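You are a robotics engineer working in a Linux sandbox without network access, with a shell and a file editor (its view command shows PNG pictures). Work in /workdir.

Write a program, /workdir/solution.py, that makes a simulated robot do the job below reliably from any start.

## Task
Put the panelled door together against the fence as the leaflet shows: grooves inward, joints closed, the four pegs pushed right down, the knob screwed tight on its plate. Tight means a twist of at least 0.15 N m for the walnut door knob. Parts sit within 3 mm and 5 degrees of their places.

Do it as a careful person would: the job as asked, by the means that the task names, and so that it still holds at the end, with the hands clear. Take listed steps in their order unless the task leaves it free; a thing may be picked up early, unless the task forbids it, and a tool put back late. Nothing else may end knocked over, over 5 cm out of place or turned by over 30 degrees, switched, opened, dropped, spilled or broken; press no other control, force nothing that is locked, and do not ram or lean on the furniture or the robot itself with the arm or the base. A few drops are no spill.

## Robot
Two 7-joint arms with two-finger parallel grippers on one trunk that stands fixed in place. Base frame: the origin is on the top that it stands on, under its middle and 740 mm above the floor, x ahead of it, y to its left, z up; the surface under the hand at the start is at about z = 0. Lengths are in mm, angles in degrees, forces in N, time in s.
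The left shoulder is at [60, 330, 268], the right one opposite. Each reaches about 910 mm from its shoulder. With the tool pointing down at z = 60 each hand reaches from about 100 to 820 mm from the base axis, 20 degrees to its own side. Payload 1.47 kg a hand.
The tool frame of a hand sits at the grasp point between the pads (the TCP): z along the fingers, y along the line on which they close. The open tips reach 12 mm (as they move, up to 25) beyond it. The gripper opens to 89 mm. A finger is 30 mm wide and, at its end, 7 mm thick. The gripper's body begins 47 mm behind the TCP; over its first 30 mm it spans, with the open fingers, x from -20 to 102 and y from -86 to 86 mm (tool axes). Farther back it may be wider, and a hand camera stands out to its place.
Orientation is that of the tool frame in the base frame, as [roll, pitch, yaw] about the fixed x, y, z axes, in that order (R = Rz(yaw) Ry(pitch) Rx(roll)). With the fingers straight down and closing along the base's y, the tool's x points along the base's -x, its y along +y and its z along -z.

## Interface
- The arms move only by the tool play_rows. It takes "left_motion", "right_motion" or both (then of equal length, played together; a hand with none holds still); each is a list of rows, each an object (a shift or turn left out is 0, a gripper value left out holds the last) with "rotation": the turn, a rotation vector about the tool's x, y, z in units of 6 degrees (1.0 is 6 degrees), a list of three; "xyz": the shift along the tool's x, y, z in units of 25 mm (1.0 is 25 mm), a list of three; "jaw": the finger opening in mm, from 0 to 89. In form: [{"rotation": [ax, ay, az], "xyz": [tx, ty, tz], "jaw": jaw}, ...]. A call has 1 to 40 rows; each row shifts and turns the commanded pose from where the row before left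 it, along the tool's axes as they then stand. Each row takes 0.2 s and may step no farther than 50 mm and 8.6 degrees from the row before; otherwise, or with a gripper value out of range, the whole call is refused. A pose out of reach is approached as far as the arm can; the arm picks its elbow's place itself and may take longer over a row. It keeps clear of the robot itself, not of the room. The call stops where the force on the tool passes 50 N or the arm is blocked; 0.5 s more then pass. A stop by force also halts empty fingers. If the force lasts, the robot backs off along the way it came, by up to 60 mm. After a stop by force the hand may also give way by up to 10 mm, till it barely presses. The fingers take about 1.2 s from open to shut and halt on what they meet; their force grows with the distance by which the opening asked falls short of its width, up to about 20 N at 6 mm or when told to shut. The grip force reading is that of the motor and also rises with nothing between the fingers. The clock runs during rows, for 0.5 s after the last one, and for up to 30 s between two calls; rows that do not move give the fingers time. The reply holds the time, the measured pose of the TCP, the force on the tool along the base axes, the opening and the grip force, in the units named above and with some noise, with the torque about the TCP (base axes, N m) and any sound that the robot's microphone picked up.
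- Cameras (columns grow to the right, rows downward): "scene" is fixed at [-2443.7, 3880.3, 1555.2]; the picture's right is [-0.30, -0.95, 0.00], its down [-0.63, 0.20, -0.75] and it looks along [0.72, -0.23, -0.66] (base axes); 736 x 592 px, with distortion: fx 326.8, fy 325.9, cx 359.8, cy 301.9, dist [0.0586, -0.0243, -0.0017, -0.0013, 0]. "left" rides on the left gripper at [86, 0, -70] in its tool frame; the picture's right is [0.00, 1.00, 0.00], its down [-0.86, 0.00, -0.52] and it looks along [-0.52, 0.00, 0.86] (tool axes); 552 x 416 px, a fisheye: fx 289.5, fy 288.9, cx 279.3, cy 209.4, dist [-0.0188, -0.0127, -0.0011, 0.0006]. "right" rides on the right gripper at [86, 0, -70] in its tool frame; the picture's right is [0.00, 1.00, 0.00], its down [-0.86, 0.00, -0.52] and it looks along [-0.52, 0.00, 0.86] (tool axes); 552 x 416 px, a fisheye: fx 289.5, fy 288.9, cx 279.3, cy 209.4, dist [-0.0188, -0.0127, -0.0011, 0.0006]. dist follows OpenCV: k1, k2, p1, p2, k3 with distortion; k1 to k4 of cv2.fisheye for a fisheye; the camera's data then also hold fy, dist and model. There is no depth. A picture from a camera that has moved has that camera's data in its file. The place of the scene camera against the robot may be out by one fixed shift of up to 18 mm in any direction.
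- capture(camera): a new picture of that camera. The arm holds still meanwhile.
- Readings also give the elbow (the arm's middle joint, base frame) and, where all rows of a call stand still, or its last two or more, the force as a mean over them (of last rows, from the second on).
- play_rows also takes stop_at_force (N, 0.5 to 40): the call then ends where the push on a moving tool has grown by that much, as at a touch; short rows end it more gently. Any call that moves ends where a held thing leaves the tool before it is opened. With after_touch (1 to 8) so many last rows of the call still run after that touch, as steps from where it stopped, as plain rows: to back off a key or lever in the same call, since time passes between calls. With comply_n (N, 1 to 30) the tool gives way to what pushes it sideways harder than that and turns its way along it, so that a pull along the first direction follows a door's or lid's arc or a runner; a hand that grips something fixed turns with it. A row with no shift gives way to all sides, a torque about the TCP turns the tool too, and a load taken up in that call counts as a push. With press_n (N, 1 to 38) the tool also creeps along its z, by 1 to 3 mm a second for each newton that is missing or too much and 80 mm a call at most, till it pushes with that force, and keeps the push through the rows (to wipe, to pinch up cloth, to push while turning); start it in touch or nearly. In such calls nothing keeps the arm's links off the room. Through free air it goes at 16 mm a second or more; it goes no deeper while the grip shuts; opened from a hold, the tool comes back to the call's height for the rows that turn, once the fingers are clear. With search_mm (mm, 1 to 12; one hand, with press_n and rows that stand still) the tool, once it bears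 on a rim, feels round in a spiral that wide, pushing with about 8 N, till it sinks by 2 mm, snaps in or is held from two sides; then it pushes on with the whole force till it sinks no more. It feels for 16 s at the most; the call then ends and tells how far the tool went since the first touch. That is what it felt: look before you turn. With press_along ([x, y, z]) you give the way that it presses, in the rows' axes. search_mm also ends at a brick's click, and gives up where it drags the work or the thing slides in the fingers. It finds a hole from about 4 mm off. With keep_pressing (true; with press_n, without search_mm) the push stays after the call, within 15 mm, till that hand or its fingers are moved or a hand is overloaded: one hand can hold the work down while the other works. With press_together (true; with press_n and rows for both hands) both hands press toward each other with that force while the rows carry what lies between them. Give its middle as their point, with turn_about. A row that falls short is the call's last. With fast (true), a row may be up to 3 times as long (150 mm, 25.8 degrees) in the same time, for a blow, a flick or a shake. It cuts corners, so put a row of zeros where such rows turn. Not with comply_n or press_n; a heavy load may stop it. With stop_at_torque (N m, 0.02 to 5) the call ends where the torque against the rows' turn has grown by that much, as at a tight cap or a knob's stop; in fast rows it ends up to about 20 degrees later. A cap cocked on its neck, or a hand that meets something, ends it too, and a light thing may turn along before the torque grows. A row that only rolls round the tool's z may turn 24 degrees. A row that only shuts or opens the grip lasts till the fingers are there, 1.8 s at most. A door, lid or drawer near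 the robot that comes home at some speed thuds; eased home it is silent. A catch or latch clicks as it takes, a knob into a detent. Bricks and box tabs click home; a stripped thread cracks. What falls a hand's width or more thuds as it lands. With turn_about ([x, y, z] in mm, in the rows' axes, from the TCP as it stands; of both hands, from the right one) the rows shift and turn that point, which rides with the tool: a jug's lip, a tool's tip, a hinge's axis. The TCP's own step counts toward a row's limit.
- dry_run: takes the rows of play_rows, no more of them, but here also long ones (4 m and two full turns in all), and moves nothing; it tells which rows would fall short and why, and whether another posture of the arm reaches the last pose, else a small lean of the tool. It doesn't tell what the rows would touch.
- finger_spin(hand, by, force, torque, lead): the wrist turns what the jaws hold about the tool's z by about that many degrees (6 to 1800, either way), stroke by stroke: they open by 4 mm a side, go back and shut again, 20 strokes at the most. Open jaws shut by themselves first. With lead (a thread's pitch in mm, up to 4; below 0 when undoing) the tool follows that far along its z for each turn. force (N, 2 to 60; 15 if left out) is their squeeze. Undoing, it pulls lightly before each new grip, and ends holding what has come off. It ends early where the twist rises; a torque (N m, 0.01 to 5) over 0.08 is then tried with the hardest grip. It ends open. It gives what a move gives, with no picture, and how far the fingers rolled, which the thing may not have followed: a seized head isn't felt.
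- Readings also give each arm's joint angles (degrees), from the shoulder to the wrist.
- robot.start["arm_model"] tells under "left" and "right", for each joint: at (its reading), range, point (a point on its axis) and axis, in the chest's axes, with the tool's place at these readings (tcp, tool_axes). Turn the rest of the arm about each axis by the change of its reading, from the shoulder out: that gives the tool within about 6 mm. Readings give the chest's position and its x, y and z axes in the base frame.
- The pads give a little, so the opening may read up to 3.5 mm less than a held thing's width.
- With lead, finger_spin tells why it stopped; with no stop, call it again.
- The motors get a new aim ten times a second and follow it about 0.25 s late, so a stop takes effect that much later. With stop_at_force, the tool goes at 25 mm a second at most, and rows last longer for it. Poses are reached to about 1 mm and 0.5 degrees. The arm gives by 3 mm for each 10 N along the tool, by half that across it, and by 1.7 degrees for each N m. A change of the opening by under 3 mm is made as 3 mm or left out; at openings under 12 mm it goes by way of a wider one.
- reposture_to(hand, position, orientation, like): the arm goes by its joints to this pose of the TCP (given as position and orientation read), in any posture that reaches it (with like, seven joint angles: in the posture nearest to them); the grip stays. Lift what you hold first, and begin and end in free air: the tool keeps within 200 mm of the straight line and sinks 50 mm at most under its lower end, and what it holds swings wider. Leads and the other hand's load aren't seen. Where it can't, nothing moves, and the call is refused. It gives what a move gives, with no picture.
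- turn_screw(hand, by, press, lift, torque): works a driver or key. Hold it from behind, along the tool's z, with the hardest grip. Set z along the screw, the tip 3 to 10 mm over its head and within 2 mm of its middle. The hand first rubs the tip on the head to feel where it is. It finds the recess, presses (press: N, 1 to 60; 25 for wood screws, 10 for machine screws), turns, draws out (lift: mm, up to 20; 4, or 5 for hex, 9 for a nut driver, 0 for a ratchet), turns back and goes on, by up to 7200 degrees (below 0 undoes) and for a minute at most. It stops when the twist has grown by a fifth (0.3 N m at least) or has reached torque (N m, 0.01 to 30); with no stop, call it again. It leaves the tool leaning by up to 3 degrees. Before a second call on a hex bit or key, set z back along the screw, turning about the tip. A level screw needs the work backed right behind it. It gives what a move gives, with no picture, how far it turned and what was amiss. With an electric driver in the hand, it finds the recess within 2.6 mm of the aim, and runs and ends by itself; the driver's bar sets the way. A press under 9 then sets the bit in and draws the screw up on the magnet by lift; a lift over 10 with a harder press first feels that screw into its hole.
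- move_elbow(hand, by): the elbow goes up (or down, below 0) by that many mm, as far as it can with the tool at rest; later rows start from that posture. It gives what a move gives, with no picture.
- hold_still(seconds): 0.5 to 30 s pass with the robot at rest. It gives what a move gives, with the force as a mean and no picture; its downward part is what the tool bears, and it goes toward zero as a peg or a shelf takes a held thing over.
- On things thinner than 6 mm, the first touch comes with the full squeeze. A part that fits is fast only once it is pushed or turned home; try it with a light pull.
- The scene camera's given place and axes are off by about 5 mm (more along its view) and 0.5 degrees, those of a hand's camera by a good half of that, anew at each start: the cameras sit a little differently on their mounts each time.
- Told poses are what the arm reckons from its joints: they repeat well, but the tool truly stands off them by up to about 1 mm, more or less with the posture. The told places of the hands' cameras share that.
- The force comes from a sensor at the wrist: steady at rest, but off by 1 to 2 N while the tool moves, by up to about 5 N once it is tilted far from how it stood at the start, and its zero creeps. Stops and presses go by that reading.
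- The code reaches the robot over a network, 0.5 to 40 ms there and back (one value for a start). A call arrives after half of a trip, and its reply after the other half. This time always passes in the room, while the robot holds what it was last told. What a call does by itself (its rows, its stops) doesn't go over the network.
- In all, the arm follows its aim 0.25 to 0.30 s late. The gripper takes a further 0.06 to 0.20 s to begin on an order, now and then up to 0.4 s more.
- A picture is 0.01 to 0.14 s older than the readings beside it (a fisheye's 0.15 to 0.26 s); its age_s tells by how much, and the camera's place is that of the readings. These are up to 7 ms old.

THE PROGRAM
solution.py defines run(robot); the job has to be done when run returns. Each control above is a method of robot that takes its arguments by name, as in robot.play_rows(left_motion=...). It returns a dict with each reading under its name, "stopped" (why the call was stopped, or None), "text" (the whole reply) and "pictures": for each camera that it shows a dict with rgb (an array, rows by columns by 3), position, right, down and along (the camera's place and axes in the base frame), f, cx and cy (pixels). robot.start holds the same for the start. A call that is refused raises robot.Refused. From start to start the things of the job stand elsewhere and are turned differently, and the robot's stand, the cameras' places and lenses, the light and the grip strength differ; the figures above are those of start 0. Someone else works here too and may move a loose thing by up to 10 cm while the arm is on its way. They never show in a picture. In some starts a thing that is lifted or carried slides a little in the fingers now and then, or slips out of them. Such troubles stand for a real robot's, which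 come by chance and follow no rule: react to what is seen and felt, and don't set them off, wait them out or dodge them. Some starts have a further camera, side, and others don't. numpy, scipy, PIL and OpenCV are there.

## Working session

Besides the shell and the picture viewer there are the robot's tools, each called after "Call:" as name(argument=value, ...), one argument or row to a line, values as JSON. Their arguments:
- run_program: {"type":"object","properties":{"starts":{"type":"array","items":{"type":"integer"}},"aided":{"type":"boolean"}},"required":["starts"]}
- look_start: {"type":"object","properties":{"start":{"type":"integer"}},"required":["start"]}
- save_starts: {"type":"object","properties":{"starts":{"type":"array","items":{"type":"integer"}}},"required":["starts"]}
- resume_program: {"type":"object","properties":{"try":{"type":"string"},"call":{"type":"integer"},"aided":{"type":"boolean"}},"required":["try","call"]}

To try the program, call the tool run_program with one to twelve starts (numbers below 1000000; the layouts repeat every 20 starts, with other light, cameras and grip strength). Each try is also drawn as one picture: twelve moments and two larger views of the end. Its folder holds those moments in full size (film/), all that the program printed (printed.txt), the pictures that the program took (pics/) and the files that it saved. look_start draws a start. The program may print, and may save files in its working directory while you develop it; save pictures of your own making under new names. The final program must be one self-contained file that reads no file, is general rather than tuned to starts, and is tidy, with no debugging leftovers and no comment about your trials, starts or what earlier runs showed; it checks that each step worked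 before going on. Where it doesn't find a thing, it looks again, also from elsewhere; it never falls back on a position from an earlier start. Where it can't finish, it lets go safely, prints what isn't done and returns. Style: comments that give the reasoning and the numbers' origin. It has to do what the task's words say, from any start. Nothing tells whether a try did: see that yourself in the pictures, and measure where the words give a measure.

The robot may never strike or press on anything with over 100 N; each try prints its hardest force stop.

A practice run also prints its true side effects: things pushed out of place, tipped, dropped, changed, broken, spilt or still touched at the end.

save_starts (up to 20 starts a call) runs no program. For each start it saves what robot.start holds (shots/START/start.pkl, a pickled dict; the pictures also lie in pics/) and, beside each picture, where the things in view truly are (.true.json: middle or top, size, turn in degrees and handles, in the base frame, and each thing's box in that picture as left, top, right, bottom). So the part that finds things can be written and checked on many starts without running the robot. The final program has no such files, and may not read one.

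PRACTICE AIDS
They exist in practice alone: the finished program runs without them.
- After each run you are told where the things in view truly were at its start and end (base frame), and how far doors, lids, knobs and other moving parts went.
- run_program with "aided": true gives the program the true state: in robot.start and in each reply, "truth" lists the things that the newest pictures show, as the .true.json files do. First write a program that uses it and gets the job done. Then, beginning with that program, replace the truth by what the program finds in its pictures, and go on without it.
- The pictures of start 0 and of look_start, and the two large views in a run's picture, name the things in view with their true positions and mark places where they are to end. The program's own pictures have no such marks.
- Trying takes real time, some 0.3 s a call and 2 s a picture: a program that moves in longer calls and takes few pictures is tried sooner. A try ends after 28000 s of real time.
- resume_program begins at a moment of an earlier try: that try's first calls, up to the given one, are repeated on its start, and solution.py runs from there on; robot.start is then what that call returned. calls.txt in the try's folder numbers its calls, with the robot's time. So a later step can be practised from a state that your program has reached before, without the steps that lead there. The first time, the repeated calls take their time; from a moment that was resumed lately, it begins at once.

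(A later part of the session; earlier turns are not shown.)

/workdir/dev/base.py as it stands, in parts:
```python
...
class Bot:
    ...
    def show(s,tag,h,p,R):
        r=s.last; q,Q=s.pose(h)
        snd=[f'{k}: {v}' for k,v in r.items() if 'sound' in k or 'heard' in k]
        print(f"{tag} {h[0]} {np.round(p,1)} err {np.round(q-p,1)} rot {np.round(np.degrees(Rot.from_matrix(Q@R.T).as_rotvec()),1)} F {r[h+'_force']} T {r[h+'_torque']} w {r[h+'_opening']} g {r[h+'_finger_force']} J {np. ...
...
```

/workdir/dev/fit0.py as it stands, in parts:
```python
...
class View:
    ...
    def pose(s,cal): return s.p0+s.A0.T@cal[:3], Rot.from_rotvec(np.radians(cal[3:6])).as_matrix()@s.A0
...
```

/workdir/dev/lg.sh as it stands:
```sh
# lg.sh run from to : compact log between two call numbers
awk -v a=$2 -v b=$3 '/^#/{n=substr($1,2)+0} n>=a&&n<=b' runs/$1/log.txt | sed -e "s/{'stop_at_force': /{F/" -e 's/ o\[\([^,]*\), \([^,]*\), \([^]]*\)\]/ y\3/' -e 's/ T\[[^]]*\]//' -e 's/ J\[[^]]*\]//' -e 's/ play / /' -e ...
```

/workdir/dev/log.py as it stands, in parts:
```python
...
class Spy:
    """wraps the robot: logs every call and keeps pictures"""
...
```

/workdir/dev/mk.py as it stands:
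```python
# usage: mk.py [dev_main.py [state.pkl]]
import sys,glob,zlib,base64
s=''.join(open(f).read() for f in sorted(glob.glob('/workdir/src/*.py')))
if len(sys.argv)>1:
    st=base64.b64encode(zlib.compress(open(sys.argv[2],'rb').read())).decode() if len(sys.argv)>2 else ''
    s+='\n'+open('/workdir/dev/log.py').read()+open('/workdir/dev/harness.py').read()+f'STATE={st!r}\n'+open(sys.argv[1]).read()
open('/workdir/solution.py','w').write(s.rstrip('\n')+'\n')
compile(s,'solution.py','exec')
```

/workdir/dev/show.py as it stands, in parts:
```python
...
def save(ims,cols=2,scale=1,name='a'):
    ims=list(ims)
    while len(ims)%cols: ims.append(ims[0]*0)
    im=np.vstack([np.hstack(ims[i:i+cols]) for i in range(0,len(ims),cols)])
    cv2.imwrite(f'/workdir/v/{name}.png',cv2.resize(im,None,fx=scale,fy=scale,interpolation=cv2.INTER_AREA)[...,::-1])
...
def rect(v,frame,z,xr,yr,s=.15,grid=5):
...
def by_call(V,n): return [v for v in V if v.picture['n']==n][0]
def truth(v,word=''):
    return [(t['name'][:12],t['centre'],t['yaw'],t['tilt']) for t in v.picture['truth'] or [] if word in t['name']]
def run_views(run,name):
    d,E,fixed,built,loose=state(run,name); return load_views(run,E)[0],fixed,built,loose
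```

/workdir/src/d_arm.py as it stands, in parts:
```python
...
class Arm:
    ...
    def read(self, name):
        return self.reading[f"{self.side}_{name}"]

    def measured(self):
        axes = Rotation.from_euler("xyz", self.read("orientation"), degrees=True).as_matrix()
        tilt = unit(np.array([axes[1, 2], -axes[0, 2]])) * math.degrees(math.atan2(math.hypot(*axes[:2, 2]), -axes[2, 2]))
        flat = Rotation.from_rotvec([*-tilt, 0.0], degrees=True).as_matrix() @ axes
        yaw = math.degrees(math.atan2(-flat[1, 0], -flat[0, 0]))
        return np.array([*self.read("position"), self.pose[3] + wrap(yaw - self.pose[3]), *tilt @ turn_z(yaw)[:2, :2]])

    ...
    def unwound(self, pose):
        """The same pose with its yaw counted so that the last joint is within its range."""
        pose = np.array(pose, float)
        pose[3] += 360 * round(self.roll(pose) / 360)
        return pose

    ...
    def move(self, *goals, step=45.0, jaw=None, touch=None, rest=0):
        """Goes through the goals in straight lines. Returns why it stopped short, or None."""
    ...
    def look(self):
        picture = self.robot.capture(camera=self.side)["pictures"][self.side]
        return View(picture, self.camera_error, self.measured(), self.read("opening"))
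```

```bash
cd /workdir; cat > /tmp/a.py <<'E'
exec(open('/workdir/dev/show.py').read())
import os
run='runs/015_start35'
print(sorted(os.listdir(run)))
V,fixed,built,loose=run_views(run,'2')
print({k:t.pose for k,t in fixed.items()})
for v in V:
    if 100<v.picture['n']<200: print(v.picture['n'],v.hand,v.tool[:4],truth(v,'hinge'),truth(v,'fence'))
E
python3 /tmp/a.py | cut -c1-250; W=200 bash dev/lg.sh 015_start35 112 175 x | grep -v "^#1[2-4][0-9] " | sed "s/{'head.*//" | head -60
```

```text
['calls.txt', 'film', 'film.png', 'log.txt', 'pics', 'pics.pkl', 'printed.txt', 'solution.py', 'state_1.pkl', 'state_2.pkl', 'state_3.pkl', 'state_4.pkl', 'state_5.pkl', 'state_6.pkl', 'state_7.pkl', 'state_8.pkl', 'state_9.pkl', 'state_r125.pkl', 's
{'fence': array([440.65, -59.3 ,   0.1 ]), 'leaflet': array([594., -62.,  -1.]), 'peg block': array([430.04, 314.84,  -0.03]), 'plate stand': array([ 375.84, -459.58,    0.2 ])}
106 left [384.7 -58.8  73.2  90.2] [('hinge stile', [386.0, -62.0, 9.0], 90.0, 0)] []
114 right [370.7 -61.8  94.4 179.9] [('hinge stile', [386.0, -62.0, 9.0], 90.0, 0)] []
128 right [ 400.2 -169.2  319.7  180. ] [('hinge stile', [398.0, -61.0, 9.0], 93.0, 0)] []
131 right [ 390.7 -499.6  320.5 -170.2] [('hinge stile', [398.0, -61.0, 9.0], 93.0, 0)] []
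134 right [ 411.6 -499.1  320.9  -82.8] [('hinge stile', [398.0, -61.0, 9.0], 93.0, 0)] []
137 right [ 389.5  -59.7  320.3 -179.9] [('hinge stile', [398.0, -61.0, 9.0], 93.0, 0)] []
140 right [ 321.6 -199.7  319.6  100.3] [('hinge stile', [398.0, -61.0, 9.0], 93.0, 0)] []
143 left [ 389.5  230.4  319.8 -179.8] [('hinge stile', [398.0, -61.0, 9.0], 93.0, 0)] []
145 left [420.6 280.9 319.7  70. ] [('hinge stile', [398.0, -61.0, 9.0], 93.0, 0)] []
148 right [ 349.8 -110.4  319.5  140.1] [('hinge stile', [398.0, -61.0, 9.0], 93.0, 0)] []
151 right [ 341.5 -439.6  320.1  150. ] [('hinge stile', [398.0, -61.0, 9.0], 93.0, 0)] []
153 right [ 361.5 -439.7  320.5 -120. ] [('hinge stile', [398.0, -61.0, 9.0], 93.0, 0)] []
156 right [340.9   0.5 320.9 140.2] [('hinge stile', [398.0, -61.0, 9.0], 93.0, 0)] []
159 right [ 270.8 -139.7  320.2   99.1] [('hinge stile', [398.0, -61.0, 9.0], 93.0, 0)] []
165 left [339.9 290.5 320.7 140.4] [('hinge stile', [398.0, -61.0, 9.0], 93.0, 0)] []
168 left [370.2 340.4 320.1  58.8] [('hinge stile', [398.0, -61.0, 9.0], 93.0, 0)] []
172 right [ 371.   -60.2   94.9 -179.9] [('hinge stile', [398.0, -61.0, 9.0], 93.0, 0)] []
178 right [ 371.   -59.5   94.8 -179.9] [('hinge stile', [422.0, -60.0, 9.0], 90.0, 0)] []
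181 right [317.9 167.2  72.2  -3.4] [('hinge stile', [422.0, -60.0, 9.0], 90.0, 0)] []
183 right [310.5 290.8  74.6 -33.2] [('hinge stile', [422.0, -60.0, 9.0], 90.0, 0)] []
191 right [ 317.1   52.3   73.2 -179.8] [('hinge stile', [422.0, -60.0, 9.0], 90.0, 0)] []
193 right [ 341.    52.7   94.6 -179.8] [('hinge stile', [422.0, -60.0, 9.0], 90.0, 0)] []
#112 r t207.3 p[388.5,-242.1,319.7] y15.2 F[0.2,-0.2,0.1] w88.9 g0.0 
#113 r t210.5 p[370.7,-61.8,94.4] y-0.1 F[-0.1,0.0,0.1] w60.0 g0.0 
#114 cap right -> pic 32
< hinge stile[385.9 -61.9 89.7]
 off 0 [-36.74 -2.5 -0.37]
> slide 0 hinge stile[385.9 -61.9 89.7] ..
> seize hinge stile[385.9 -61.9 89.7] G(right,-0.0,180) Hold(width=36,tips=3,offsets=(0,25,-25,50,-50))
#115 r t214.2 p[386.7,-62.7,74.2] y89.6 F[0.1,-0.1,-0.1] w46.0 g0.1 
#116 r {F8.0} t216.9 p[386.3,-61.7,27.5] y89.7 F[0.1,0.2,0.2] w46.0 g0.0 
#117 r t218.1 p[385.9,-61.9,27.2] y89.8 F[-0.1,0.1,0.4] w36.1 g20.3 
#118 r {F10.0} t219.4 p[390.5,-59.3,27.3] y90.3 F[0.2,-0.1,0.0] w36.1 g20.8 
#119 r {F20.0} t221.6 p[397.9,-59.7,26.6] y91.9 F[-7.9,-1.9,4.2] w36.1 g21.3 
> push [384.65 -59.4 0.1 ] 22.000000000000014 30 70
RETRY the fingers came down on something build>step>fit>settle><genexpr>>advance>shove>push
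> let_go
=== state r125 after call 125
> survey
> identify ..
 missing ['peg'] built 0 knob stile[242.2 164.8 349.5] end rail[580. 219. 20.7] end rail[310.2 289.3 146.5] narrow rail[ 389.7 -339.1 91.3] narrow rail[ 472.1 -299.3 135.1] panel[ 249.8 -424.2 176.7] 
#150 move r {'by': 60} t273.7 p[341.5,-439.6,320.1] y-30.0 F[0.0,0.1,0.0] w88.9 g0.2 
#151 cap right -> pic 41
#152 r t276.8 p[361.5,-439.7,320.5] y60.0 F[0.2,0.0,0.0] w88.9 g0.0 
#153 cap right -> pic 42
#154 r t278.7 p[350.8,-219.0,319.9] y10.0 F[0.4,-0.7,-0.2] w88.9 g0.0 
#155 r t280.9 p[340.9,0.5,320.9] y-39.8 F[0.2,-0.2,0.1] w88.9 g0.0 
#156 cap right -> pic 43
#157 r t282.8 p[270.5,-139.2,320.0] y-80.9 F[0.3,0.0,-0.2] w88.9 g0.0 
#158 move r {'by': 60} t284.3 p[270.8,-139.7,320.2] y-80.9 F[0.1,-0.2,0.0] w88.9 g0.0 
#159 cap right -> pic 44
#160 r t286.1 p[344.5,-314.1,388.2] y-39.7 F[0.1,-0.3,0.0] w88.9 g0.1 
#161 move r {'by': 60} t287.0 p[344.8,-313.6,388.2] y-39.8 F[0.1,0.1,0.0] w88.9 g0.2 
#162 r t288.6 p[388.4,-418.2,429.7] y-15.2 F[0.1,0.0,0.1] w88.9 g0.2 
#163 move r {'by': 60} t289.8 p[388.5,-417.9,429.4] y-15.2 F[0.1,0.0,0.0] w88.9 g0.0 
#164 l t292.2 p[339.9,290.5,320.7] y-39.6 F[0.2,0.1,0.1] w88.9 g0.1 
#165 cap left -> pic 45
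#166 l t295.1 p[370.4,340.9,320.1] y-121.2 F[0.2,0.3,-0.1] w88.9 g0.0 
#167 move l {'by': 60} t296.6 p[370.2,340.4,320.1] y-121.2 F[0.2,0.2,0.1] w88.9 g0.1 
#168 cap left -> pic 46
> identify ..
 missing [] built 0 knob stile[242.1 164.7 349.5] end rail[579.8 219.1 20.7] end rail[310.1 289.3 146.5] narrow rail[ 389.7 -339.1 91.3] narrow rail[ 472.1 -299.3 135.1] panel[ 249.6 -424. 176.7] pane
> fit 0
> inspect 0 hinge stile[398. -60.5 92.9]
#169 l t304.5 p[389.4,418.4,430.3] y14.9 F[-0.1,0.1,0.1] w88.9 g0.1 
#170 r t306.5 p[388.2,-242.3,319.9] y15.0 F[0.4,-0.1,0.0] w88.9 g0.1 
#171 r t309.7 p[371.0,-60.2,94.9] y0.1 F[0.3,-0.4,0.0] w60.0 g0.1 
#172 cap right -> pic 47
< hinge stile[397.8 -60.8 92.8]
 off 0 [-24.88 -1.41 2.72]
> push [379.77 -60.82 0.1 ] 26.881312042118154 30 70
#173 r t311.3 p[361.9,-61.5,69.5] y0.1 F[0.3,-0.2,0.0] w69.9 g0.0 
#174 r {F8.0} t313.9 p[360.6,-61.3,22.1] y0.1 F[0.1,-0.2,0.0] w69.5 g0.0 
#175 r {F30.0} t319.0 p[389.4,-60.9,22.0] y0.0 F[-4.5,0.0,1.4] w69.9 g0.2 
```

```bash
cd /workdir; cat > /tmp/a.py <<'E'
exec(open('/workdir/dev/show.py').read())
run='runs/015_start35'
V,fixed,built,loose=run_views(run,'2')
f=fixed['fence'].pose
ims=[]
for n in (172,178):
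    v=by_call(V,n)
    ims+= [rect(v,f,14,(-55,15),(105,175),.15),rect(v,f,14,(-55,15),(-175,-105),.15)]
save(ims)
E
python3 /tmp/a.py
```

```text
(no output)
```

View /workdir/v/a.png

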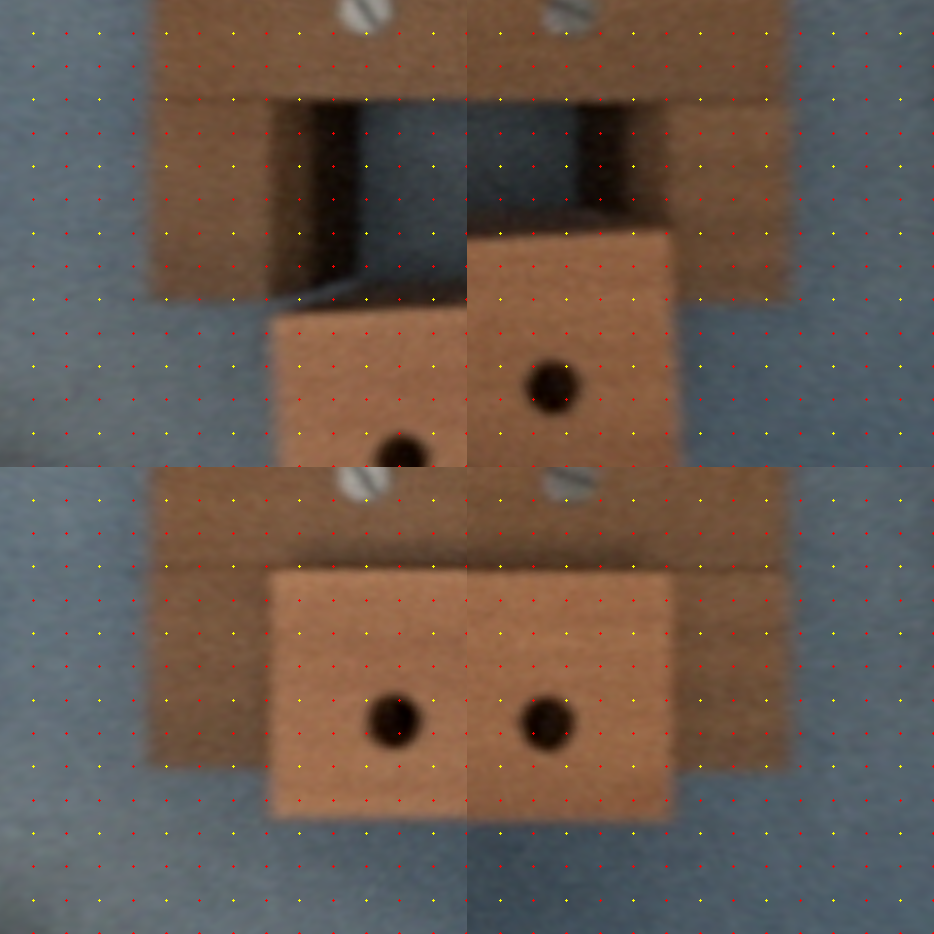

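```bash
cd /workdir; awk '/^#/{n=substr($1,2)+0} n>=385&&n<=418' runs/015_start37/log.txt | sed "s/{'head.*//; s/ J\[[^]]*\]//; s/ e\[[^]]*\]//" | cut -c1-200;  echo; awk '/^#/{n=substr($1,2)+0} n>=500&&n<=585' runs/015_start35/log.txt | sed "s/{'head.*//; s/ J\[[^]]*\]//; s/ e\[[^]]*\]//" | grep -v "^#5[4-6][0-9]" | cut -c1-200
```

```text
#385 play l {'stop_at_force': 8.0} t753.5 p[381.6, 76.8, 27.7] o[-179.8, 0.0, 0.4] F[0.1, -0.5, 0.0] T[0.05, 0.02, 0.02] w46.0 g0.0  
#386 play l  t754.9 p[381.7, 76.4, 27.9] o[-179.9, -0.1, 0.4] F[-0.1, 0.0, 1.6] T[0.05, 0.32, -0.05] w35.9 g23.6  
#387 play l  t755.8 p[381.5, 76.9, 60.3] o[-179.9, 0.0, 0.4] F[0.3, -0.6, -0.8] T[0.07, 0.06, 0.0] w35.9 g23.5  
> lay knob stile[406.2  77.    0.4] G(left,-24.7,180) knob stile[ 189.8 -209.5  -90.1]
#388 play l  t759.9 p[189.2, -184.4, 59.4] o[-179.8, -0.3, -90.0] F[0.2, -0.5, -1.0] T[0.07, 0.04, 0.01] w35.9 g23.3  
#389 play l {'stop_at_force': 10.0} t761.8 p[189.6, -184.8, 28.0] o[-179.9, -0.2, -90.0] F[0.2, -0.3, 2.2] T[0.35, 0.07, 0.0] w35.9 g24.0  
#390 play l  t763.0 p[189.5, -184.9, 27.0] o[-179.9, -0.2, -90.0] F[0.4, -0.5, 0.1] T[0.04, 0.05, 0.01] w47.7 g0.1  
#391 play l  t764.4 p[189.8, -184.1, 72.7] o[-179.9, -0.2, -90.0] F[0.2, -0.5, 0.1] T[0.03, 0.03, 0.01] w47.7 g0.0  
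> measure left knob stile[ 189.7 -209.5  -90. ]
#392 capture left -> pic 73
< knob stile[ 189.5 -207.2  -90.3]
> inspect 1 end rail[299.4 -95.5 179.9]
#393 play l  t766.9 p[334.7, 125.9, 72.9] o[-179.8, -0.2, -35.7] F[0.3, -0.7, 0.0] T[0.07, 0.04, 0.01] w47.7 g0.0  
#394 play l  t769.9 p[389.3, 241.1, 320.6] o[-180.0, 0.0, -15.3] F[0.4, -0.4, 0.3] T[0.03, 0.06, 0.02] w47.7 g0.1  
#395 play l  t771.8 p[389.9, 417.9, 430.4] o[-179.9, -0.1, 14.8] F[0.4, -0.7, 0.2] T[0.07, 0.07, 0.02] w47.7 g0.0  
#396 play r  t773.8 p[388.4, -241.5, 320.3] o[179.8, 0.1, 14.8] F[0.1, -0.4, 0.1] T[0.06, 0.02, -0.02] w59.6 g0.0  
#397 play r  t777.3 p[319.7, -95.7, 95.5] o[-180.0, 0.0, 0.2] F[0.3, -0.7, 0.3] T[0.09, 0.05, -0.01] w59.6 g0.0  
> measure right end rail[299.4 -95.5 179.9] ..
#398 capture right -> pic 74
< end rail[299.6 -96.5 179.5]
  off 1 [-0.33  0.18 -0.42]
> inspect 7 end rail[ 299.2 -322.2   -0.3]
#399 play r  t780.1 p[319.5, -322.5, 94.9] o[-179.9, 0.0, 0.2] F[0.0, -0.3, 0.0] T[0.04, 0.01, -0.01] w59.6 g0.1  
> measure right end rail[ 299.2 -322.2   -0.3] ..
#400 capture right -> pic 75
< end rail[ 299.8 -322.9   -0.2]
  off 7 [ 0.2  -0.26 -0.11]
> inspect 8 knob stile[ 189.5 -207.2  -90.3]
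#401 play r  t783.7 p[388.1, -242.3, 319.9] o[-180.0, -0.1, 14.9] F[-0.2, -0.5, -0.2] T[0.07, -0.03, -0.02] w59.6 g0.0  
#402 play r  t785.6 p[388.5, -417.8, 429.9] o[179.9, 0.2, -14.9] F[-0.2, -0.2, 0.1] T[0.02, -0.03, -0.01] w59.6 g0.0  
#403 play l  t787.8 p[388.1, 241.8, 320.0] o[-179.9, 0.1, -14.8] F[0.3, -0.5, 0.2] T[0.05, 0.05, 0.02] w47.7 g0.1  
#404 play l  t791.6 p[293.1, -1.7, 94.6] o[179.9, -0.1, -7.0] F[0.3, -0.6, 0.1] T[0.07, 0.05, 0.02] w59.6 g0.0  
#405 play l  t794.4 p[213.2, -206.2, 94.3] o[179.9, -0.1, -0.3] F[0.2, -0.6, 0.1] T[0.06, 0.03, 0.02] w59.6 g0.1  
> measure left knob stile[ 189.5 -207.2  -90.3] ..
#406 capture left -> pic 76
< knob stile[ 189.4 -208.2  -90.2]
  off 8 [-38.34   1.35  -0.13]
> slide 8 knob stile[ 189.4 -208.2  -90.2] ..
> seize knob stile[ 189.4 -208.2  -90.2] G(left,-0.0,180) Hold(width=36, tips=3, offsets=(0, 25, -25, 50, -50))
#407 play l  t798.2 p[189.0, -208.3, 75.0] o[179.9, 0.0, -90.2] F[0.3, -0.6, 0.1] T[0.06, 0.05, 0.02] w45.6 g0.0  
#408 move l {'by': 60} t799.2 p[189.3, -208.1, 74.7] o[179.9, 0.1, -90.2] F[0.3, -0.5, 0.2] T[0.04, 0.04, 0.01] w45.6 g0.0  
#409 play l {'stop_at_force': 8.0} t802.0 p[188.9, -207.6, 27.8] o[179.9, 0.1, -90.2] F[0.3, -0.7, 0.3] T[0.09, 0.04, 0.01] w45.6 g0.0  
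#410 play l  t803.4 p[188.9, -207.6, 27.9] o[179.9, 0.0, -90.2] F[0.2, -0.8, 1.1] T[0.16, 0.02, 0.01] w35.9 g24.2  
#411 play l {'stop_at_force': 10.0} t805.0 p[196.0, -209.2, 27.8] o[179.9, 0.0, -90.2] F[0.4, -1.1, 0.8] T[0.24, 0.05, 0.01] w35.9 g23.8  
#412 play l {'stop_at_force': 20.0} t806.9 p[204.0, -210.2, 27.9] o[179.7, 0.0, -89.6] F[-5.1, -0.1, 4.6] T[0.33, 0.06, 0.51] w35.9 g24.1  
#413 play l  t808.9 p[204.3, -210.0, 27.9] o[179.7, 0.0, -89.4] F[0.2, -0.8, 0.2] T[0.09, 0.02, 0.03] w43.7 g0.1  
#414 play l  t810.2 p[207.7, -209.1, 73.5] o[-180.0, -0.2, -90.2] F[0.3, -0.6, 0.4] T[0.08, 0.05, 0.01] w43.7 g0.0  
> push [ 189.78 -209.52   -0.06] 21.99999999999997 30 70
#415 play l  t811.9 p[177.1, -210.1, 74.1] o[-179.8, 0.1, -90.1] F[0.3, -0.7, 0.3] T[0.08, 0.05, 0.01] w0.0 g19.8  
#416 play l {'stop_at_force': 8.0} t814.6 p[176.7, -210.9, 34.4] o[-179.8, 0.1, -90.1] F[0.4, -0.9, 1.2] T[0.05, 0.06, 0.01] w0.0 g19.8 stopped in row 10 (left hand): the force on the tool changed by 
RETRY the fingers came down on something build>step>fit>settle><genexpr>>advance>shove>push
> let_go
#417 play l  t815.8 p[176.4, -209.7, 35.0] o[-179.8, 0.0, -90.1] F[-1.6, -1.3, 2.1] T[0.07, 0.04, 0.01] w7.6 g0.0  
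#418 play l  t817.1 p[177.0, -209.6, 74.9] o[-179.8, 0.1, -90.1] F[0.3, -0.4, 0.2] T[0.05, 0.04, 0.01] w8.0 g0.1  
=== state r418 after call 418
> survey

#500 play r  t900.2 p[388.8, -418.3, 430.0] o[180.0, -0.1, -15.0] F[0.1, 0.0, -0.1] T[0.01, 0.03, 0.02] w60.0 g0.0  
#501 play l  t902.2 p[389.0, 241.8, 320.4] o[179.9, 0.2, -15.1] F[0.7, 0.3, 0.1] T[-0.04, 0.12, 0.01] w47.1 g0.0  
#502 play l  t905.6 p[308.2, 3.2, 75.1] o[180.0, 0.1, -7.1] F[0.5, 0.1, 0.1] T[-0.03, 0.1, 0.01] w34.6 g0.0  
#503 play l  t907.5 p[240.9, -196.1, 75.1] o[-179.8, -0.1, -0.1] F[0.8, 0.4, 0.1] T[-0.06, 0.14, 0.0] w34.6 g0.1  
#504 play l {'stop_at_force': 8.0} t910.3 p[239.7, -195.3, 28.3] o[-179.8, -0.1, -0.1] F[0.6, 0.2, 0.2] T[-0.03, 0.11, 0.01] w34.6 g0.1  
#505 play l  t911.6 p[239.6, -195.3, 28.2] o[-179.8, -0.1, -0.1] F[0.6, 0.4, 0.2] T[-0.05, 0.12, 0.01] w23.9 g21.1  
#506 play l {'stop_at_force': 10.0} t913.5 p[242.2, -185.1, 27.9] o[-179.8, -0.1, -0.1] F[0.7, -0.5, 2.6] T[-0.02, 0.1, -0.01] w23.9 g20.7  
#507 play l {'stop_at_force': 10.0} t915.5 p[242.3, -173.5, 27.9] o[179.7, -0.1, 0.3] F[0.0, -0.9, 2.9] T[-0.03, 0.02, -0.03] w23.9 g20.7  
#508 play l {'stop_at_force': 20.0} t919.5 p[271.8, -172.7, 27.9] o[179.9, 0.0, 0.3] F[-0.9, 0.3, 3.4] T[0.03, 0.1, 0.01] w23.9 g21.1  
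#509 play l  t920.6 p[272.9, -173.0, 27.7] o[179.9, 0.0, 0.3] F[0.5, 0.2, 0.2] T[-0.03, 0.1, 0.0] w31.5 g0.0  
#510 play l  t922.0 p[272.7, -172.6, 74.4] o[179.9, 0.0, 0.3] F[0.6, -0.1, 0.1] T[0.02, 0.11, 0.0] w31.5 g0.1  
> inspect 7 end rail[ 351.9 -173.6    0.1]
#511 play l  t924.3 p[364.8, 160.3, 73.8] o[179.7, 0.0, -11.8] F[0.7, 0.1, -0.1] T[0.0, 0.15, 0.01] w31.5 g0.0  
#512 play l  t927.1 p[388.7, 242.9, 318.6] o[179.9, 0.1, -14.7] F[0.7, 0.0, 0.2] T[-0.01, 0.13, -0.01] w31.5 g0.1  
#513 play l  t929.0 p[389.1, 418.5, 429.1] o[179.9, 0.1, 15.0] F[0.6, 0.2, 0.1] T[-0.03, 0.11, 0.0] w31.5 g0.1  
#514 play r  t931.0 p[388.9, -241.7, 320.0] o[180.0, 0.3, 15.1] F[0.0, -0.1, -0.1] T[0.01, 0.01, 0.02] w60.0 g0.2  
#515 play r  t933.6 p[371.5, -173.3, 95.4] o[179.8, -0.2, 0.3] F[0.2, -0.3, -0.3] T[0.04, 0.05, 0.02] w60.0 g0.1  
> measure right end rail[ 351.9 -173.6    0.1] ..
#516 capture right -> pic 114
< end rail[ 350.8 -172.2   -0. ]
  off 7 [-0.02  1.38 -0.13]
> slide 7 end rail[ 350.8 -172.2   -0. ] .. Hold(width=24, tips=3, offsets=()) 79.0
> seize end rail[ 350.8 -172.2   -0. ] G(right,-79.0,180) Hold(width=24, tips=3, offsets=())
#517 play r  t935.9 p[272.2, -172.5, 74.6] o[180.0, 0.0, -0.3] F[0.4, -0.1, 0.0] T[0.03, 0.08, 0.02] w33.8 g0.0  
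#518 play r {'stop_at_force': 8.0} t938.6 p[271.9, -172.0, 28.5] o[180.0, 0.1, -0.3] F[0.0, -0.2, 0.2] T[0.04, 0.01, 0.02] w33.8 g0.1  
#519 play r  t940.0 p[271.8, -172.0, 28.4] o[-180.0, 0.1, 0.2] F[0.1, -0.1, 0.0] T[0.01, 0.03, 0.02] w23.9 g21.5  
#520 play r {'stop_at_force': 20.0} t940.9 p[271.7, -173.1, 28.5] o[180.0, 0.2, 0.6] F[-5.1, 2.5, 3.9] T[0.04, 0.09, 0.13] w23.9 g20.6  
#521 play r  t942.5 p[271.7, -173.1, 28.5] o[180.0, 0.2, 0.6] F[0.0, 0.1, 0.1] T[-0.03, 0.02, 0.02] w31.2 g0.0  
#522 play r  t943.8 p[272.8, -174.1, 74.8] o[-179.9, 0.0, 0.1] F[0.1, -0.2, -0.2] T[0.03, 0.03, 0.02] w31.2 g0.0  
> inspect 7 end rail[ 351.9 -173.6    0.1]
#523 play r  t945.9 p[370.9, -172.6, 95.8] o[-179.9, 0.0, 0.1] F[0.1, -0.2, -0.2] T[0.04, 0.04, 0.02] w60.4 g0.0  
> measure right end rail[ 351.9 -173.6    0.1] ..
#524 capture right -> pic 115
< end rail[ 350.9 -172.8    0.3]
  off 7 [0.07 0.82 0.19]
=== state 8 after call 524
> fit 8
> bring knob stile[242.  164.9 349.5] ..
> take knob stile[242.  164.9 349.5] G(right,0.0,0)
#525 play r  t950.4 p[271.8, 84.2, 74.2] o[-179.9, 0.1, 129.5] F[0.3, -0.1, 0.3] T[0.02, 0.06, 0.02] w46.4 g0.0  
#526 play r  t952.4 p[241.1, 164.9, 74.6] o[180.0, 0.0, 169.6] F[0.2, -0.3, -0.3] T[0.04, 0.04, 0.02] w46.4 g0.1  
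> measure right knob stile[242.  164.9 349.5]
#527 capture right -> pic 116
< knob stile[241.8 165.2 349.3]
> seize knob stile[241.8 165.2 349.3] G(right,0.0,0)
#528 play r {'stop_at_force': 8.0} t955.2 p[242.3, 164.7, 27.3] o[-179.9, 0.0, 169.5] F[0.0, -0.2, -0.2] T[0.03, 0.0, 0.02] w46.4 g0.0  
#529 play r  t956.3 p[241.2, 164.9, 27.4] o[-179.9, 0.0, 169.5] F[0.3, -0.4, 0.1] T[0.04, 0.11, 0.04] w36.1 g21.7  
#530 play r  t957.3 p[241.4, 164.5, 59.3] o[-179.9, 0.0, 169.5] F[0.2, -0.2, -1.0] T[0.02, 0.04, 0.01] w36.1 g20.3  
> lay knob stile[242.2 164.6 349.4] G(right,-0.5,0) knob stile[240.7 -60.8 -89.9]
#531 play r  t960.7 p[241.3, -60.1, 59.5] o[179.8, -0.1, 90.3] F[0.1, 0.0, -1.5] T[0.0, 0.04, 0.01] w36.1 g20.8  
#532 play r {'stop_at_force': 10.0} t962.6 p[240.8, -60.0, 27.3] o[179.8, 0.0, 90.3] F[0.3, 0.1, -0.9] T[0.0, 0.06, 0.02] w36.1 g21.1  
#533 play r  t963.8 p[240.7, -60.1, 27.2] o[179.8, 0.0, 90.3] F[0.2, 0.1, 0.1] T[0.0, 0.03, 0.02] w47.5 g0.0  
#534 play r  t965.1 p[240.2, -60.0, 73.2] o[179.8, 0.0, 90.3] F[-0.1, -0.2, -0.2] T[0.02, -0.01, 0.02] w47.5 g0.0  
> measure right knob stile[240.7 -60.6 270.2]
#535 capture right -> pic 117
< knob stile[240.9 -60.6 270.2]
> inspect 1 end rail[351.1  52.7 180.5]
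#536 play r  t968.9 p[370.4, 52.1, 95.5] o[-179.7, 0.1, 0.2] F[0.0, 0.0, 0.0] T[0.01, 0.01, 0.01] w59.7 g0.0  
> measure right end rail[351.1  52.7 180.5] ..
#537 capture right -> pic 118
< end rail[350.3  53.  180.1]
  off 1 [-0.15  0.62 -0.05]
> inspect 7 end rail[ 350.9 -172.8    0.3]
#538 play r  t971.7 p[370.6, -172.6, 94.5] o[-179.8, 0.0, 0.2] F[0.1, -0.3, 0.0] T[0.04, 0.04, 0.02] w59.7 g0.0  
> measure right end rail[ 350.9 -172.8    0.3] ..
#539 capture right -> pic 119
< end rail[ 350.5 -172.4    0.1]
  off 7 [-0.33  1.15  0.02]
> slide 7 end rail[ 350.5 -172.4    0.1] .. Hold(width=24, tips=3, offsets=()) 79.0
> seize end rail[ 350.5 -172.4    0.1] G(right,-79.0,180) Hold(width=24, tips=3, offsets=())
RETRY the fingers came down on something at the end rail build>step>fit>settle><genexpr>>advance>slide>seize
> let_go
=== state r543 after call 543
> survey
> identify ..
  missing [] built 8 knob stile[241.2 -60.  270.4] knob[ 297.6 -329.6    9.1] plate[ 376.1 -459.8    0.2] peg[408.  292.9  -0. ] peg[408.1 336.9  -0. ] peg[452.  292.8  -0. ] peg[452.1 336.8  -0. ]
> fit 8
> inspect 1 end rail[350.9  53.4 180.7]
> measure right end rail[350.9  53.4 180.7] ..
< end rail[350.4  53.  180. ]
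  off 1 [-0.05 -0.71 -0.1 ]
> inspect 7 end rail[ 350.5 -172.4    0.1]
> measure right end rail[ 350.5 -172.4    0.1] ..
< end rail[ 350.9 -172.2    0.2]
  off 7 [0.01 0.1  0.14]
> inspect 8 knob stile[241.2 -60.  270.4]
> measure right knob stile[241.2 -60.  270.4] ..
#570 capture right -> pic 129
< knob stile[241.  -60.1 270.3]
  off 8 [-37.7   -0.6    0.24]
> slide 8 knob stile[241.  -60.1 270.3] ..
> seize knob stile[241.  -60.1 270.3] G(right,-0.0,0) Hold(width=36, tips=3, offsets=(0, 25, -25, 50, -50))
#571 play r  t1028.0 p[240.4, -60.3, 74.0] o[179.8, 0.0, 90.4] F[0.3, -0.5, -0.1] T[0.09, 0.06, 0.02] w46.0 g0.0  
#572 play r {'stop_at_force': 8.0} t1030.7 p[241.5, -60.6, 27.2] o[179.9, 0.0, 90.3] F[0.2, -0.1, 0.2] T[0.02, 0.04, 0.02] w46.0 g0.0  
#573 play r  t1031.9 p[241.4, -60.8, 27.4] o[179.8, 0.0, 90.3] F[0.3, -0.5, 0.9] T[-0.13, -0.01, 0.02] w36.1 g20.9  
#574 play r {'stop_at_force': 10.0} t1033.2 p[246.6, -60.2, 27.3] o[179.9, 0.1, 90.3] F[0.4, 0.2, -0.2] T[-0.09, 0.06, 0.02] w36.1 g21.1  
#575 play r {'stop_at_force': 20.0} t1035.4 p[258.5, -60.0, 27.4] o[179.9, 0.1, 90.3] F[-0.4, -0.6, 0.2] T[0.22, 0.05, 0.08] w36.1 g20.6  
#576 play r  t1036.3 p[258.2, -59.8, 27.5] o[179.9, 0.1, 90.1] F[-1.5, -0.1, 0.7] T[0.03, 0.03, 0.02] w43.3 g0.1  
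#577 play r  t1037.7 p[258.4, -60.2, 74.1] o[179.9, 0.1, 90.1] F[0.0, -0.1, -0.2] T[0.03, 0.02, 0.03] w43.7 g0.0  
> push [240.56 -59.38   0.1 ] 22.09018426321839 30 70
#578 play r  t1041.3 p[221.8, -58.7, 68.7] o[179.9, 0.0, -0.1] F[0.0, -0.4, 0.0] T[0.06, 0.02, 0.02] w69.5 g0.0  
#579 play r {'stop_at_force': 8.0} t1043.9 p[221.7, -58.7, 21.6] o[179.9, 0.0, 0.0] F[0.1, -0.2, 0.0] T[0.03, 0.03, 0.02] w69.5 g0.0  
#580 play r {'stop_at_force': 30.0} t1048.4 p[245.5, -59.2, 22.1] o[179.8, 0.1, 0.0] F[-4.0, -0.3, 1.2] T[0.04, 0.02, 0.01] w69.5 g0.6  
#581 play r  t1050.4 p[220.8, -59.1, 69.0] o[179.9, 0.0, -0.1] F[0.1, -0.3, -0.1] T[0.05, 0.03, 0.01] w69.5 g0.0  
> inspect 8 knob stile[278.6 -59.4 -89.9]
#582 play r  t1052.2 p[303.5, -59.3, 94.7] o[179.9, 0.0, 0.0] F[0.2, -0.2, -0.4] T[0.03, 0.04, 0.02] w59.7 g0.1  
> measure right knob stile[278.6 -59.4 -89.9] ..
#583 capture right -> pic 130
< knob stile[278.3 -59.3 -90. ]
  off 8 [-0.33  0.71 -0.14]
=== state 9 after call 583
> peg hinge stile[422.4 -59.7  90.1] (-113.0, 4.0)
> take peg[408.  292.9  -0. ] G(left,0.0,150)
#584 play r  t1056.3 p[389.3, -242.4, 319.4] o[-179.9, 0.1, 15.0] F[0.0, -0.4, 0.0] T[0.06, 0.02, 0.02] w59.7 g0.1  
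#585 play r  t1058.2 p[389.1, -418.5, 429.5] o[179.9, -0.1, -15.0] F[0.2, -0.1, -0.3] T[0.02, 0.04, 0.03] w59.7 g0.1  
```

```bash
cd /workdir; cat > dev/e6.py <<'E'

def run(robot):
    spy=Spy(robot)
    arms=[Arm(spy,s) for s in ('right','left')]
    arm=min(arms,key=lambda a:a.pose[2]); arm.jaw=0
    p0=arm.pose.copy(); print(arm.side,p0)
    p0[2]-=0.3
    for dy in (0,-.5,.5,-1,1,-1.5,1.5,-2,2,-2.5,2.5,-3,3,-4,4,0):
        arm.move(p0+[7,dy,0,0,0,0],step=5,rest=2)
        a=arm.measured()
        st=arm.move(p0+[20,dy,0,0,0,0],step=1,touch=3,rest=2)
        m=arm.measured()
        print(dy,'from',(a-p0)[:4].round(1),'to',(m-p0)[:4].round(1),'stop' if st else '',arm.read('force'),arm.read('torque'))
        arm.move(p0+[7,dy,0,0,0,0],step=5,rest=1)
    arm.look(); spy.save()
E
python3 dev/mk.py dev/e6.py; grep -n "^83\|^ *83" runs/015_start33/calls.txt | head -3; grep -c . runs/015_start33/calls.txt; sed -n 80,86p runs/015_start33/calls.txt | cut -c1-150
```

```text
83:83 175.3 s play_rows
280
80 167.5 s capture
81 171.2 s play_rows
82 173.9 s play_rows
83 175.3 s play_rows
84 176.9 s play_rows
85 178.8 s play_rows
86 180.2 s play_rows
```

```bash
cd /workdir; python3 - <<'E'
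s=open('dev/e6.py').read()
s=s.replace("    arms=[Arm(spy,s) for s in ('right','left')]\n","    arms=[bare_arm(spy,s) for s in ('right','left')]\n")
open('dev/e6.py','w').write(s)
open('dev/harness.py','a').write('''def bare_arm(spy,side):
    a=Arm.__new__(Arm); a.robot=spy; a.side=side; a.reading=spy.start; a.shoulder=np.array([60,330 if side=='left' else -330,268.]); a.camera_error=np.zeros(6); a.jaw=0; a.pose=np.zeros(6); a.pose=a.unwound(a.measured()); return a
''')
E
python3 dev/mk.py dev/e6.py
```

```text
(no output)
```

Call:
resume_program(
  try="015_start33",
  call=83,
  aided=true,
)

```text
start 33: the program ran to its end; ended at 249 s after 49 calls; force stops 0; side effects: door stile a is still touched; picture: runs/016_start33/film.png
truly, at the start (base frame, mm): hinge stile middle [295.0, -41.0, 9.0], turned -18.0 degrees; knob stile middle [592.0, 392.0, 14.0], turned 168.0 degrees; end rail middle [278.0, 111.0, 9.0], turned 162.0 degrees; narrow rail middle [582.0, -397.0, 9.0], turned 98.0 degrees; end rail middle [323.0, 365.0, 9.0], turned -25.0 degrees; narrow rail middle [402.0, -240.0, 9.0], turned 102.0 degrees; maple panel middle [278.0, -183.0, 9.0], turned -68.0 degrees; maple panel middle [192.0, -362.0, 9.0], turned 65.0 degrees; maple panel middle [197.0, -512.0, 9.0], turned -140.0 degrees; walnut peg middle [458.0, 287.0, 23.0], turned -90.0 degrees; walnut peg middle [502.0, 287.0, 23.0], turned -90.0 degrees; walnut peg middle [458.0, 243.0, 23.0], turned -90.0 degrees; walnut peg middle [502.0, 243.0, 23.0], turned -90.0 degrees; brass knob plate middle [425.0, -510.0, 12.0], turned -90.0 degrees; walnut door knob middle [456.0, -454.0, 14.0], turned -170.0 degrees; door leaflet middle [635.0, -69.0, 133.0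], turned -91.0 degrees
truly, at the end (base frame, mm): hinge stile middle [440.0, -109.0, 10.0], turned 90.0 degrees; knob stile middle [592.0, 392.0, 14.0], turned 168.0 degrees; end rail middle [278.0, 111.0, 9.0], turned 162.0 degrees; narrow rail middle [582.0, -397.0, 9.0], turned 98.0 degrees; end rail middle [323.0, 365.0, 9.0], turned -25.0 degrees; narrow rail middle [400.0, -320.0, 9.0], turned 0.0 degrees; maple panel middle [278.0, -183.0, 9.0], turned -68.0 degrees; maple panel middle [192.0, -362.0, 9.0], turned 65.0 degrees; maple panel middle [197.0, -512.0, 9.0], turned -140.0 degrees; walnut peg middle [458.0, 287.0, 23.0], turned -90.0 degrees; walnut peg middle [502.0, 287.0, 23.0], turned -90.0 degrees; walnut peg middle [458.0, 243.0, 23.0], turned -90.0 degrees; walnut peg middle [502.0, 243.0, 23.0], turned -90.0 degrees; brass knob plate middle [425.0, -510.0, 12.0], turned -90.0 degrees; walnut door knob middle [456.0, -454.0, 14.0], turned -170.0 degrees; door leaflet middle [635.0, -69.0, 133.0], turned -91.0 degrees
right [ 432.7 -108.9   27.7  269.9    0.    -0.1]
0 from [7.2 0.  0.  0. ] to [18.5 -0.5  0.1 -0.1] stop [0.5, -0.2, -0.2] [0.0, 0.03, -0.04]
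-0.5 from [ 6.9 -0.9  0.3 -0.1] to [19.7 -1.   0.1  0. ]  [0.0, -0.1, 0.2] [-0.17, 0.04, -0.05]
0.5 from [7.  0.7 0.1 0. ] to [9.2 0.4 0.  0.2] stop [-0.4, 0.5, 0.1] [-0.03, -0.02, 0.04]
-1 from [ 6.5 -1.4  0.1  0. ] to [19.2 -1.   0.  -0.1]  [0.0, 0.4, 0.1] [0.13, 0.04, 0.02]
1 from [ 6.9  0.9 -0.2  0. ] to [ 9.6  0.4 -0.4  0.4] stop [-0.5, 0.4, -0.4] [0.09, 0.12, 0.22]
-1.5 from [ 6.6 -1.4 -0.2 -0.3] to [19.2 -1.6 -0.2 -0.3]  [0.4, 0.9, -0.1] [0.14, -0.01, 0.02]
1.5 from [ 6.8  1.7 -0.5 -0.3] to [10.   1.5 -0.1  0.5] stop [-1.3, -0.2, -0.1] [0.08, 0.03, 0.18]
-2 from [ 7.4 -2.5  0.1 -0.5] to [11.5 -2.4 -0.4 -0.9] stop [-0.7, 0.1, -0.3] [0.01, 0.03, -0.18]
2 from [7.4 1.9 0.3 0.6] to [11.2  2.3 -0.3  1.1] stop [-0.8, -0.3, -0.3] [0.05, 0.03, 0.12]
-2.5 from [ 7.  -2.4  0.3 -0.7] to [11.1 -3.  -0.3 -0.8] stop [-1.3, 0.2, 0.6] [-0.26, 0.01, -0.15]
2.5 from [ 6.6  2.4 -0.1  0.2] to [10.6  2.7 -0.3  0.8] stop [-1.8, -0.4, 0.6] [0.2, 0.01, 0.24]
-3 from [ 6.9 -2.5  0.  -0.5] to [10.5 -3.2 -0.4 -0.6] stop [-0.4, 0.1, -0.1] [-0.12, 0.02, -0.09]
3 from [ 7.3  2.9  0.  -0.1] to [10.2  3.4 -0.3  0.7] stop [-1.3, 0.3, 0.4] [-0.04, 0.01, 0.17]
-4 from [ 6.8 -4.1 -0.2 -0.5] to [11.6 -4.8 -0.4 -1. ] stop [-1.7, 0.0, 0.4] [0.04, -0.02, -0.13]
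4 from [ 6.4  4.3 -0.1  0.5] to [10.7  4.3 -0.4  1. ] stop [-1.1, -0.2, -0.1] [0.0, 0.01, 0.15]
0 from [ 6.7  0.1  0.6 -0.4] to [ 8.1 -0.2 -0.1 -0.2] stop [0.1, -0.1, -0.5] [0.01, 0.01, 0.04]
```

Call:
resume_program(
  try="015_start37",
  call=410,
  aided=true,
)

```text
start 37: the program ran to its end; ended at 896 s after 49 calls; force stops 0; side effects: door stile b is still touched; picture: runs/017_start37/film.png
truly, at the start (base frame, mm): hinge stile middle [234.0, -12.0, 9.0], turned 4.0 degrees; knob stile middle [406.0, 75.0, 14.0], turned 1.0 degrees; end rail middle [257.0, -214.0, 9.0], turned 35.0 degrees; narrow rail middle [218.0, -96.0, 9.0], turned 169.0 degrees; end rail middle [268.0, 268.0, 9.0], turned -28.0 degrees; narrow rail middle [372.0, -716.0, 9.0], turned 153.0 degrees; maple panel middle [253.0, -333.0, 9.0], turned 15.0 degrees; maple panel middle [212.0, -476.0, 9.0], turned -164.0 degrees; maple panel middle [97.0, -648.0, 9.0], turned 32.0 degrees; walnut peg middle [358.0, 187.0, 23.0], turned -90.0 degrees; walnut peg middle [402.0, 187.0, 23.0], turned -90.0 degrees; walnut peg middle [358.0, 143.0, 23.0], turned -90.0 degrees; walnut peg middle [402.0, 143.0, 23.0], turned -90.0 degrees; brass knob plate middle [325.0, -610.0, 12.0], turned -90.0 degrees; walnut door knob middle [322.0, -485.0, 14.0], turned 33.0 degrees; door leaflet middle [537.0, -241.0, 133.0], turned -90.0 degrees
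truly, at the end (base frame, mm): hinge stile middle [372.0, -210.0, 9.0], turned 90.0 degrees; knob stile middle [195.0, -210.0, 14.0], turned -90.0 degrees; end rail middle [300.0, -96.0, 9.0], turned 179.0 degrees; narrow rail middle [300.0, -173.0, 9.0], turned 0.0 degrees; end rail middle [299.0, -321.0, 9.0], turned -2.0 degrees; narrow rail middle [300.0, -244.0, 9.0], turned -1.0 degrees; maple panel middle [300.0, -137.0, 9.0], turned 180.0 degrees; maple panel middle [301.0, -280.0, 9.0], turned 179.0 degrees; maple panel middle [301.0, -209.0, 9.0], turned 0.0 degrees; walnut peg middle [358.0, 187.0, 23.0], turned -90.0 degrees; walnut peg middle [402.0, 187.0, 23.0], turned -90.0 degrees; walnut peg middle [358.0, 143.0, 23.0], turned -90.0 degrees; walnut peg middle [402.0, 143.0, 23.0], turned -90.0 degrees; brass knob plate middle [325.0, -610.0, 12.0], turned -90.0 degrees; walnut door knob middle [322.0, -485.0, 14.0], turned 33.0 degrees; door leaflet middle [537.0, -241.0, 133.0], turned -90.0 degrees
left [ 189.1 -207.6   27.9   89.8    0.1   -0. ]
0 from [ 7.7 -0.4  0.2  0. ] to [20.1 -1.1  0.3  0. ]  [0.2, -1.1, 0.3] [-0.06, 0.02, 0.05]
-0.5 from [ 6.9 -0.4  0.1 -0.1] to [19.1 -0.9  0.1  0. ]  [0.6, -0.1, 1.4] [0.2, 0.04, -0.02]
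0.5 from [6.8 0.6 0.1 0. ] to [19.9  0.4  0.1  0. ]  [0.2, -0.4, 0.4] [-0.02, 0.03, 0.03]
-1 from [ 7.5 -1.2  0.   0. ] to [19.8 -1.1 -0.1  0. ]  [0.0, -0.6, 0.2] [0.03, 0.03, 0.0]
1 from [ 7.2  0.4 -0.2  0. ] to [20.6  0.8  0.1  0. ]  [0.3, -0.6, 0.1] [0.03, 0.04, 0.03]
-1.5 from [ 7.2 -1.4 -0.3  0. ] to [13.8 -1.4 -0.2  0.3] stop [-0.8, -0.8, 0.1] [0.14, 0.07, 0.17]
1.5 from [ 7.1  1.4 -0.1 -0.3] to [19.7  1.2 -0.3 -0.2]  [0.4, -0.8, 0.1] [0.09, 0.06, 0.01]
-2 from [ 7.4 -1.9  0.  -0.3] to [14.7 -1.9 -0.1  0.7] stop [-1.3, -0.7, 0.1] [0.05, 0.09, 0.22]
2 from [ 6.3  1.7  0.2 -0.3] to [21.   2.1 -0.1 -0.3]  [0.5, -0.6, 0.2] [0.22, 0.07, 0.0]
-2.5 from [ 6.4 -2.5  0.  -0.3] to [13.6 -2.2  0.2  0.3] stop [-1.0, 0.0, 0.3] [0.03, 0.05, 0.19]
2.5 from [ 7.2  2.4 -0.1 -0.2] to [20.2  2.3  0.  -0.2]  [0.3, -0.7, 0.1] [0.04, 0.03, 0.02]
-3 from [ 7.2 -3.2 -0.4 -0.2] to [13.9 -3.4 -0.2  0.3] stop [-0.1, -0.5, 0.0] [0.02, 0.1, 0.11]
3 from [ 6.6  3.   0.1 -0.4] to [18.4  2.4 -0.1 -0.2]  [-2.4, -0.9, 0.1] [-0.12, 0.05, 0.17]
-4 from [ 7.3 -3.9  0.4 -0.2] to [13.8 -3.4 -0.1  0.3] stop [-0.8, -0.8, 0.1] [0.1, 0.08, 0.17]
4 from [ 7.4  3.6  0.  -0.3] to [18.9  3.4  0.1  0.1]  [-2.2, -1.2, 0.2] [0.08, 0.1, 0.24]
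0 from [ 7.   0.4 -0.3 -0.3] to [13.8  0.5 -0.2  0.2] stop [-0.9, -0.7, 0.2] [-0.02, 0.01, 0.16]
```

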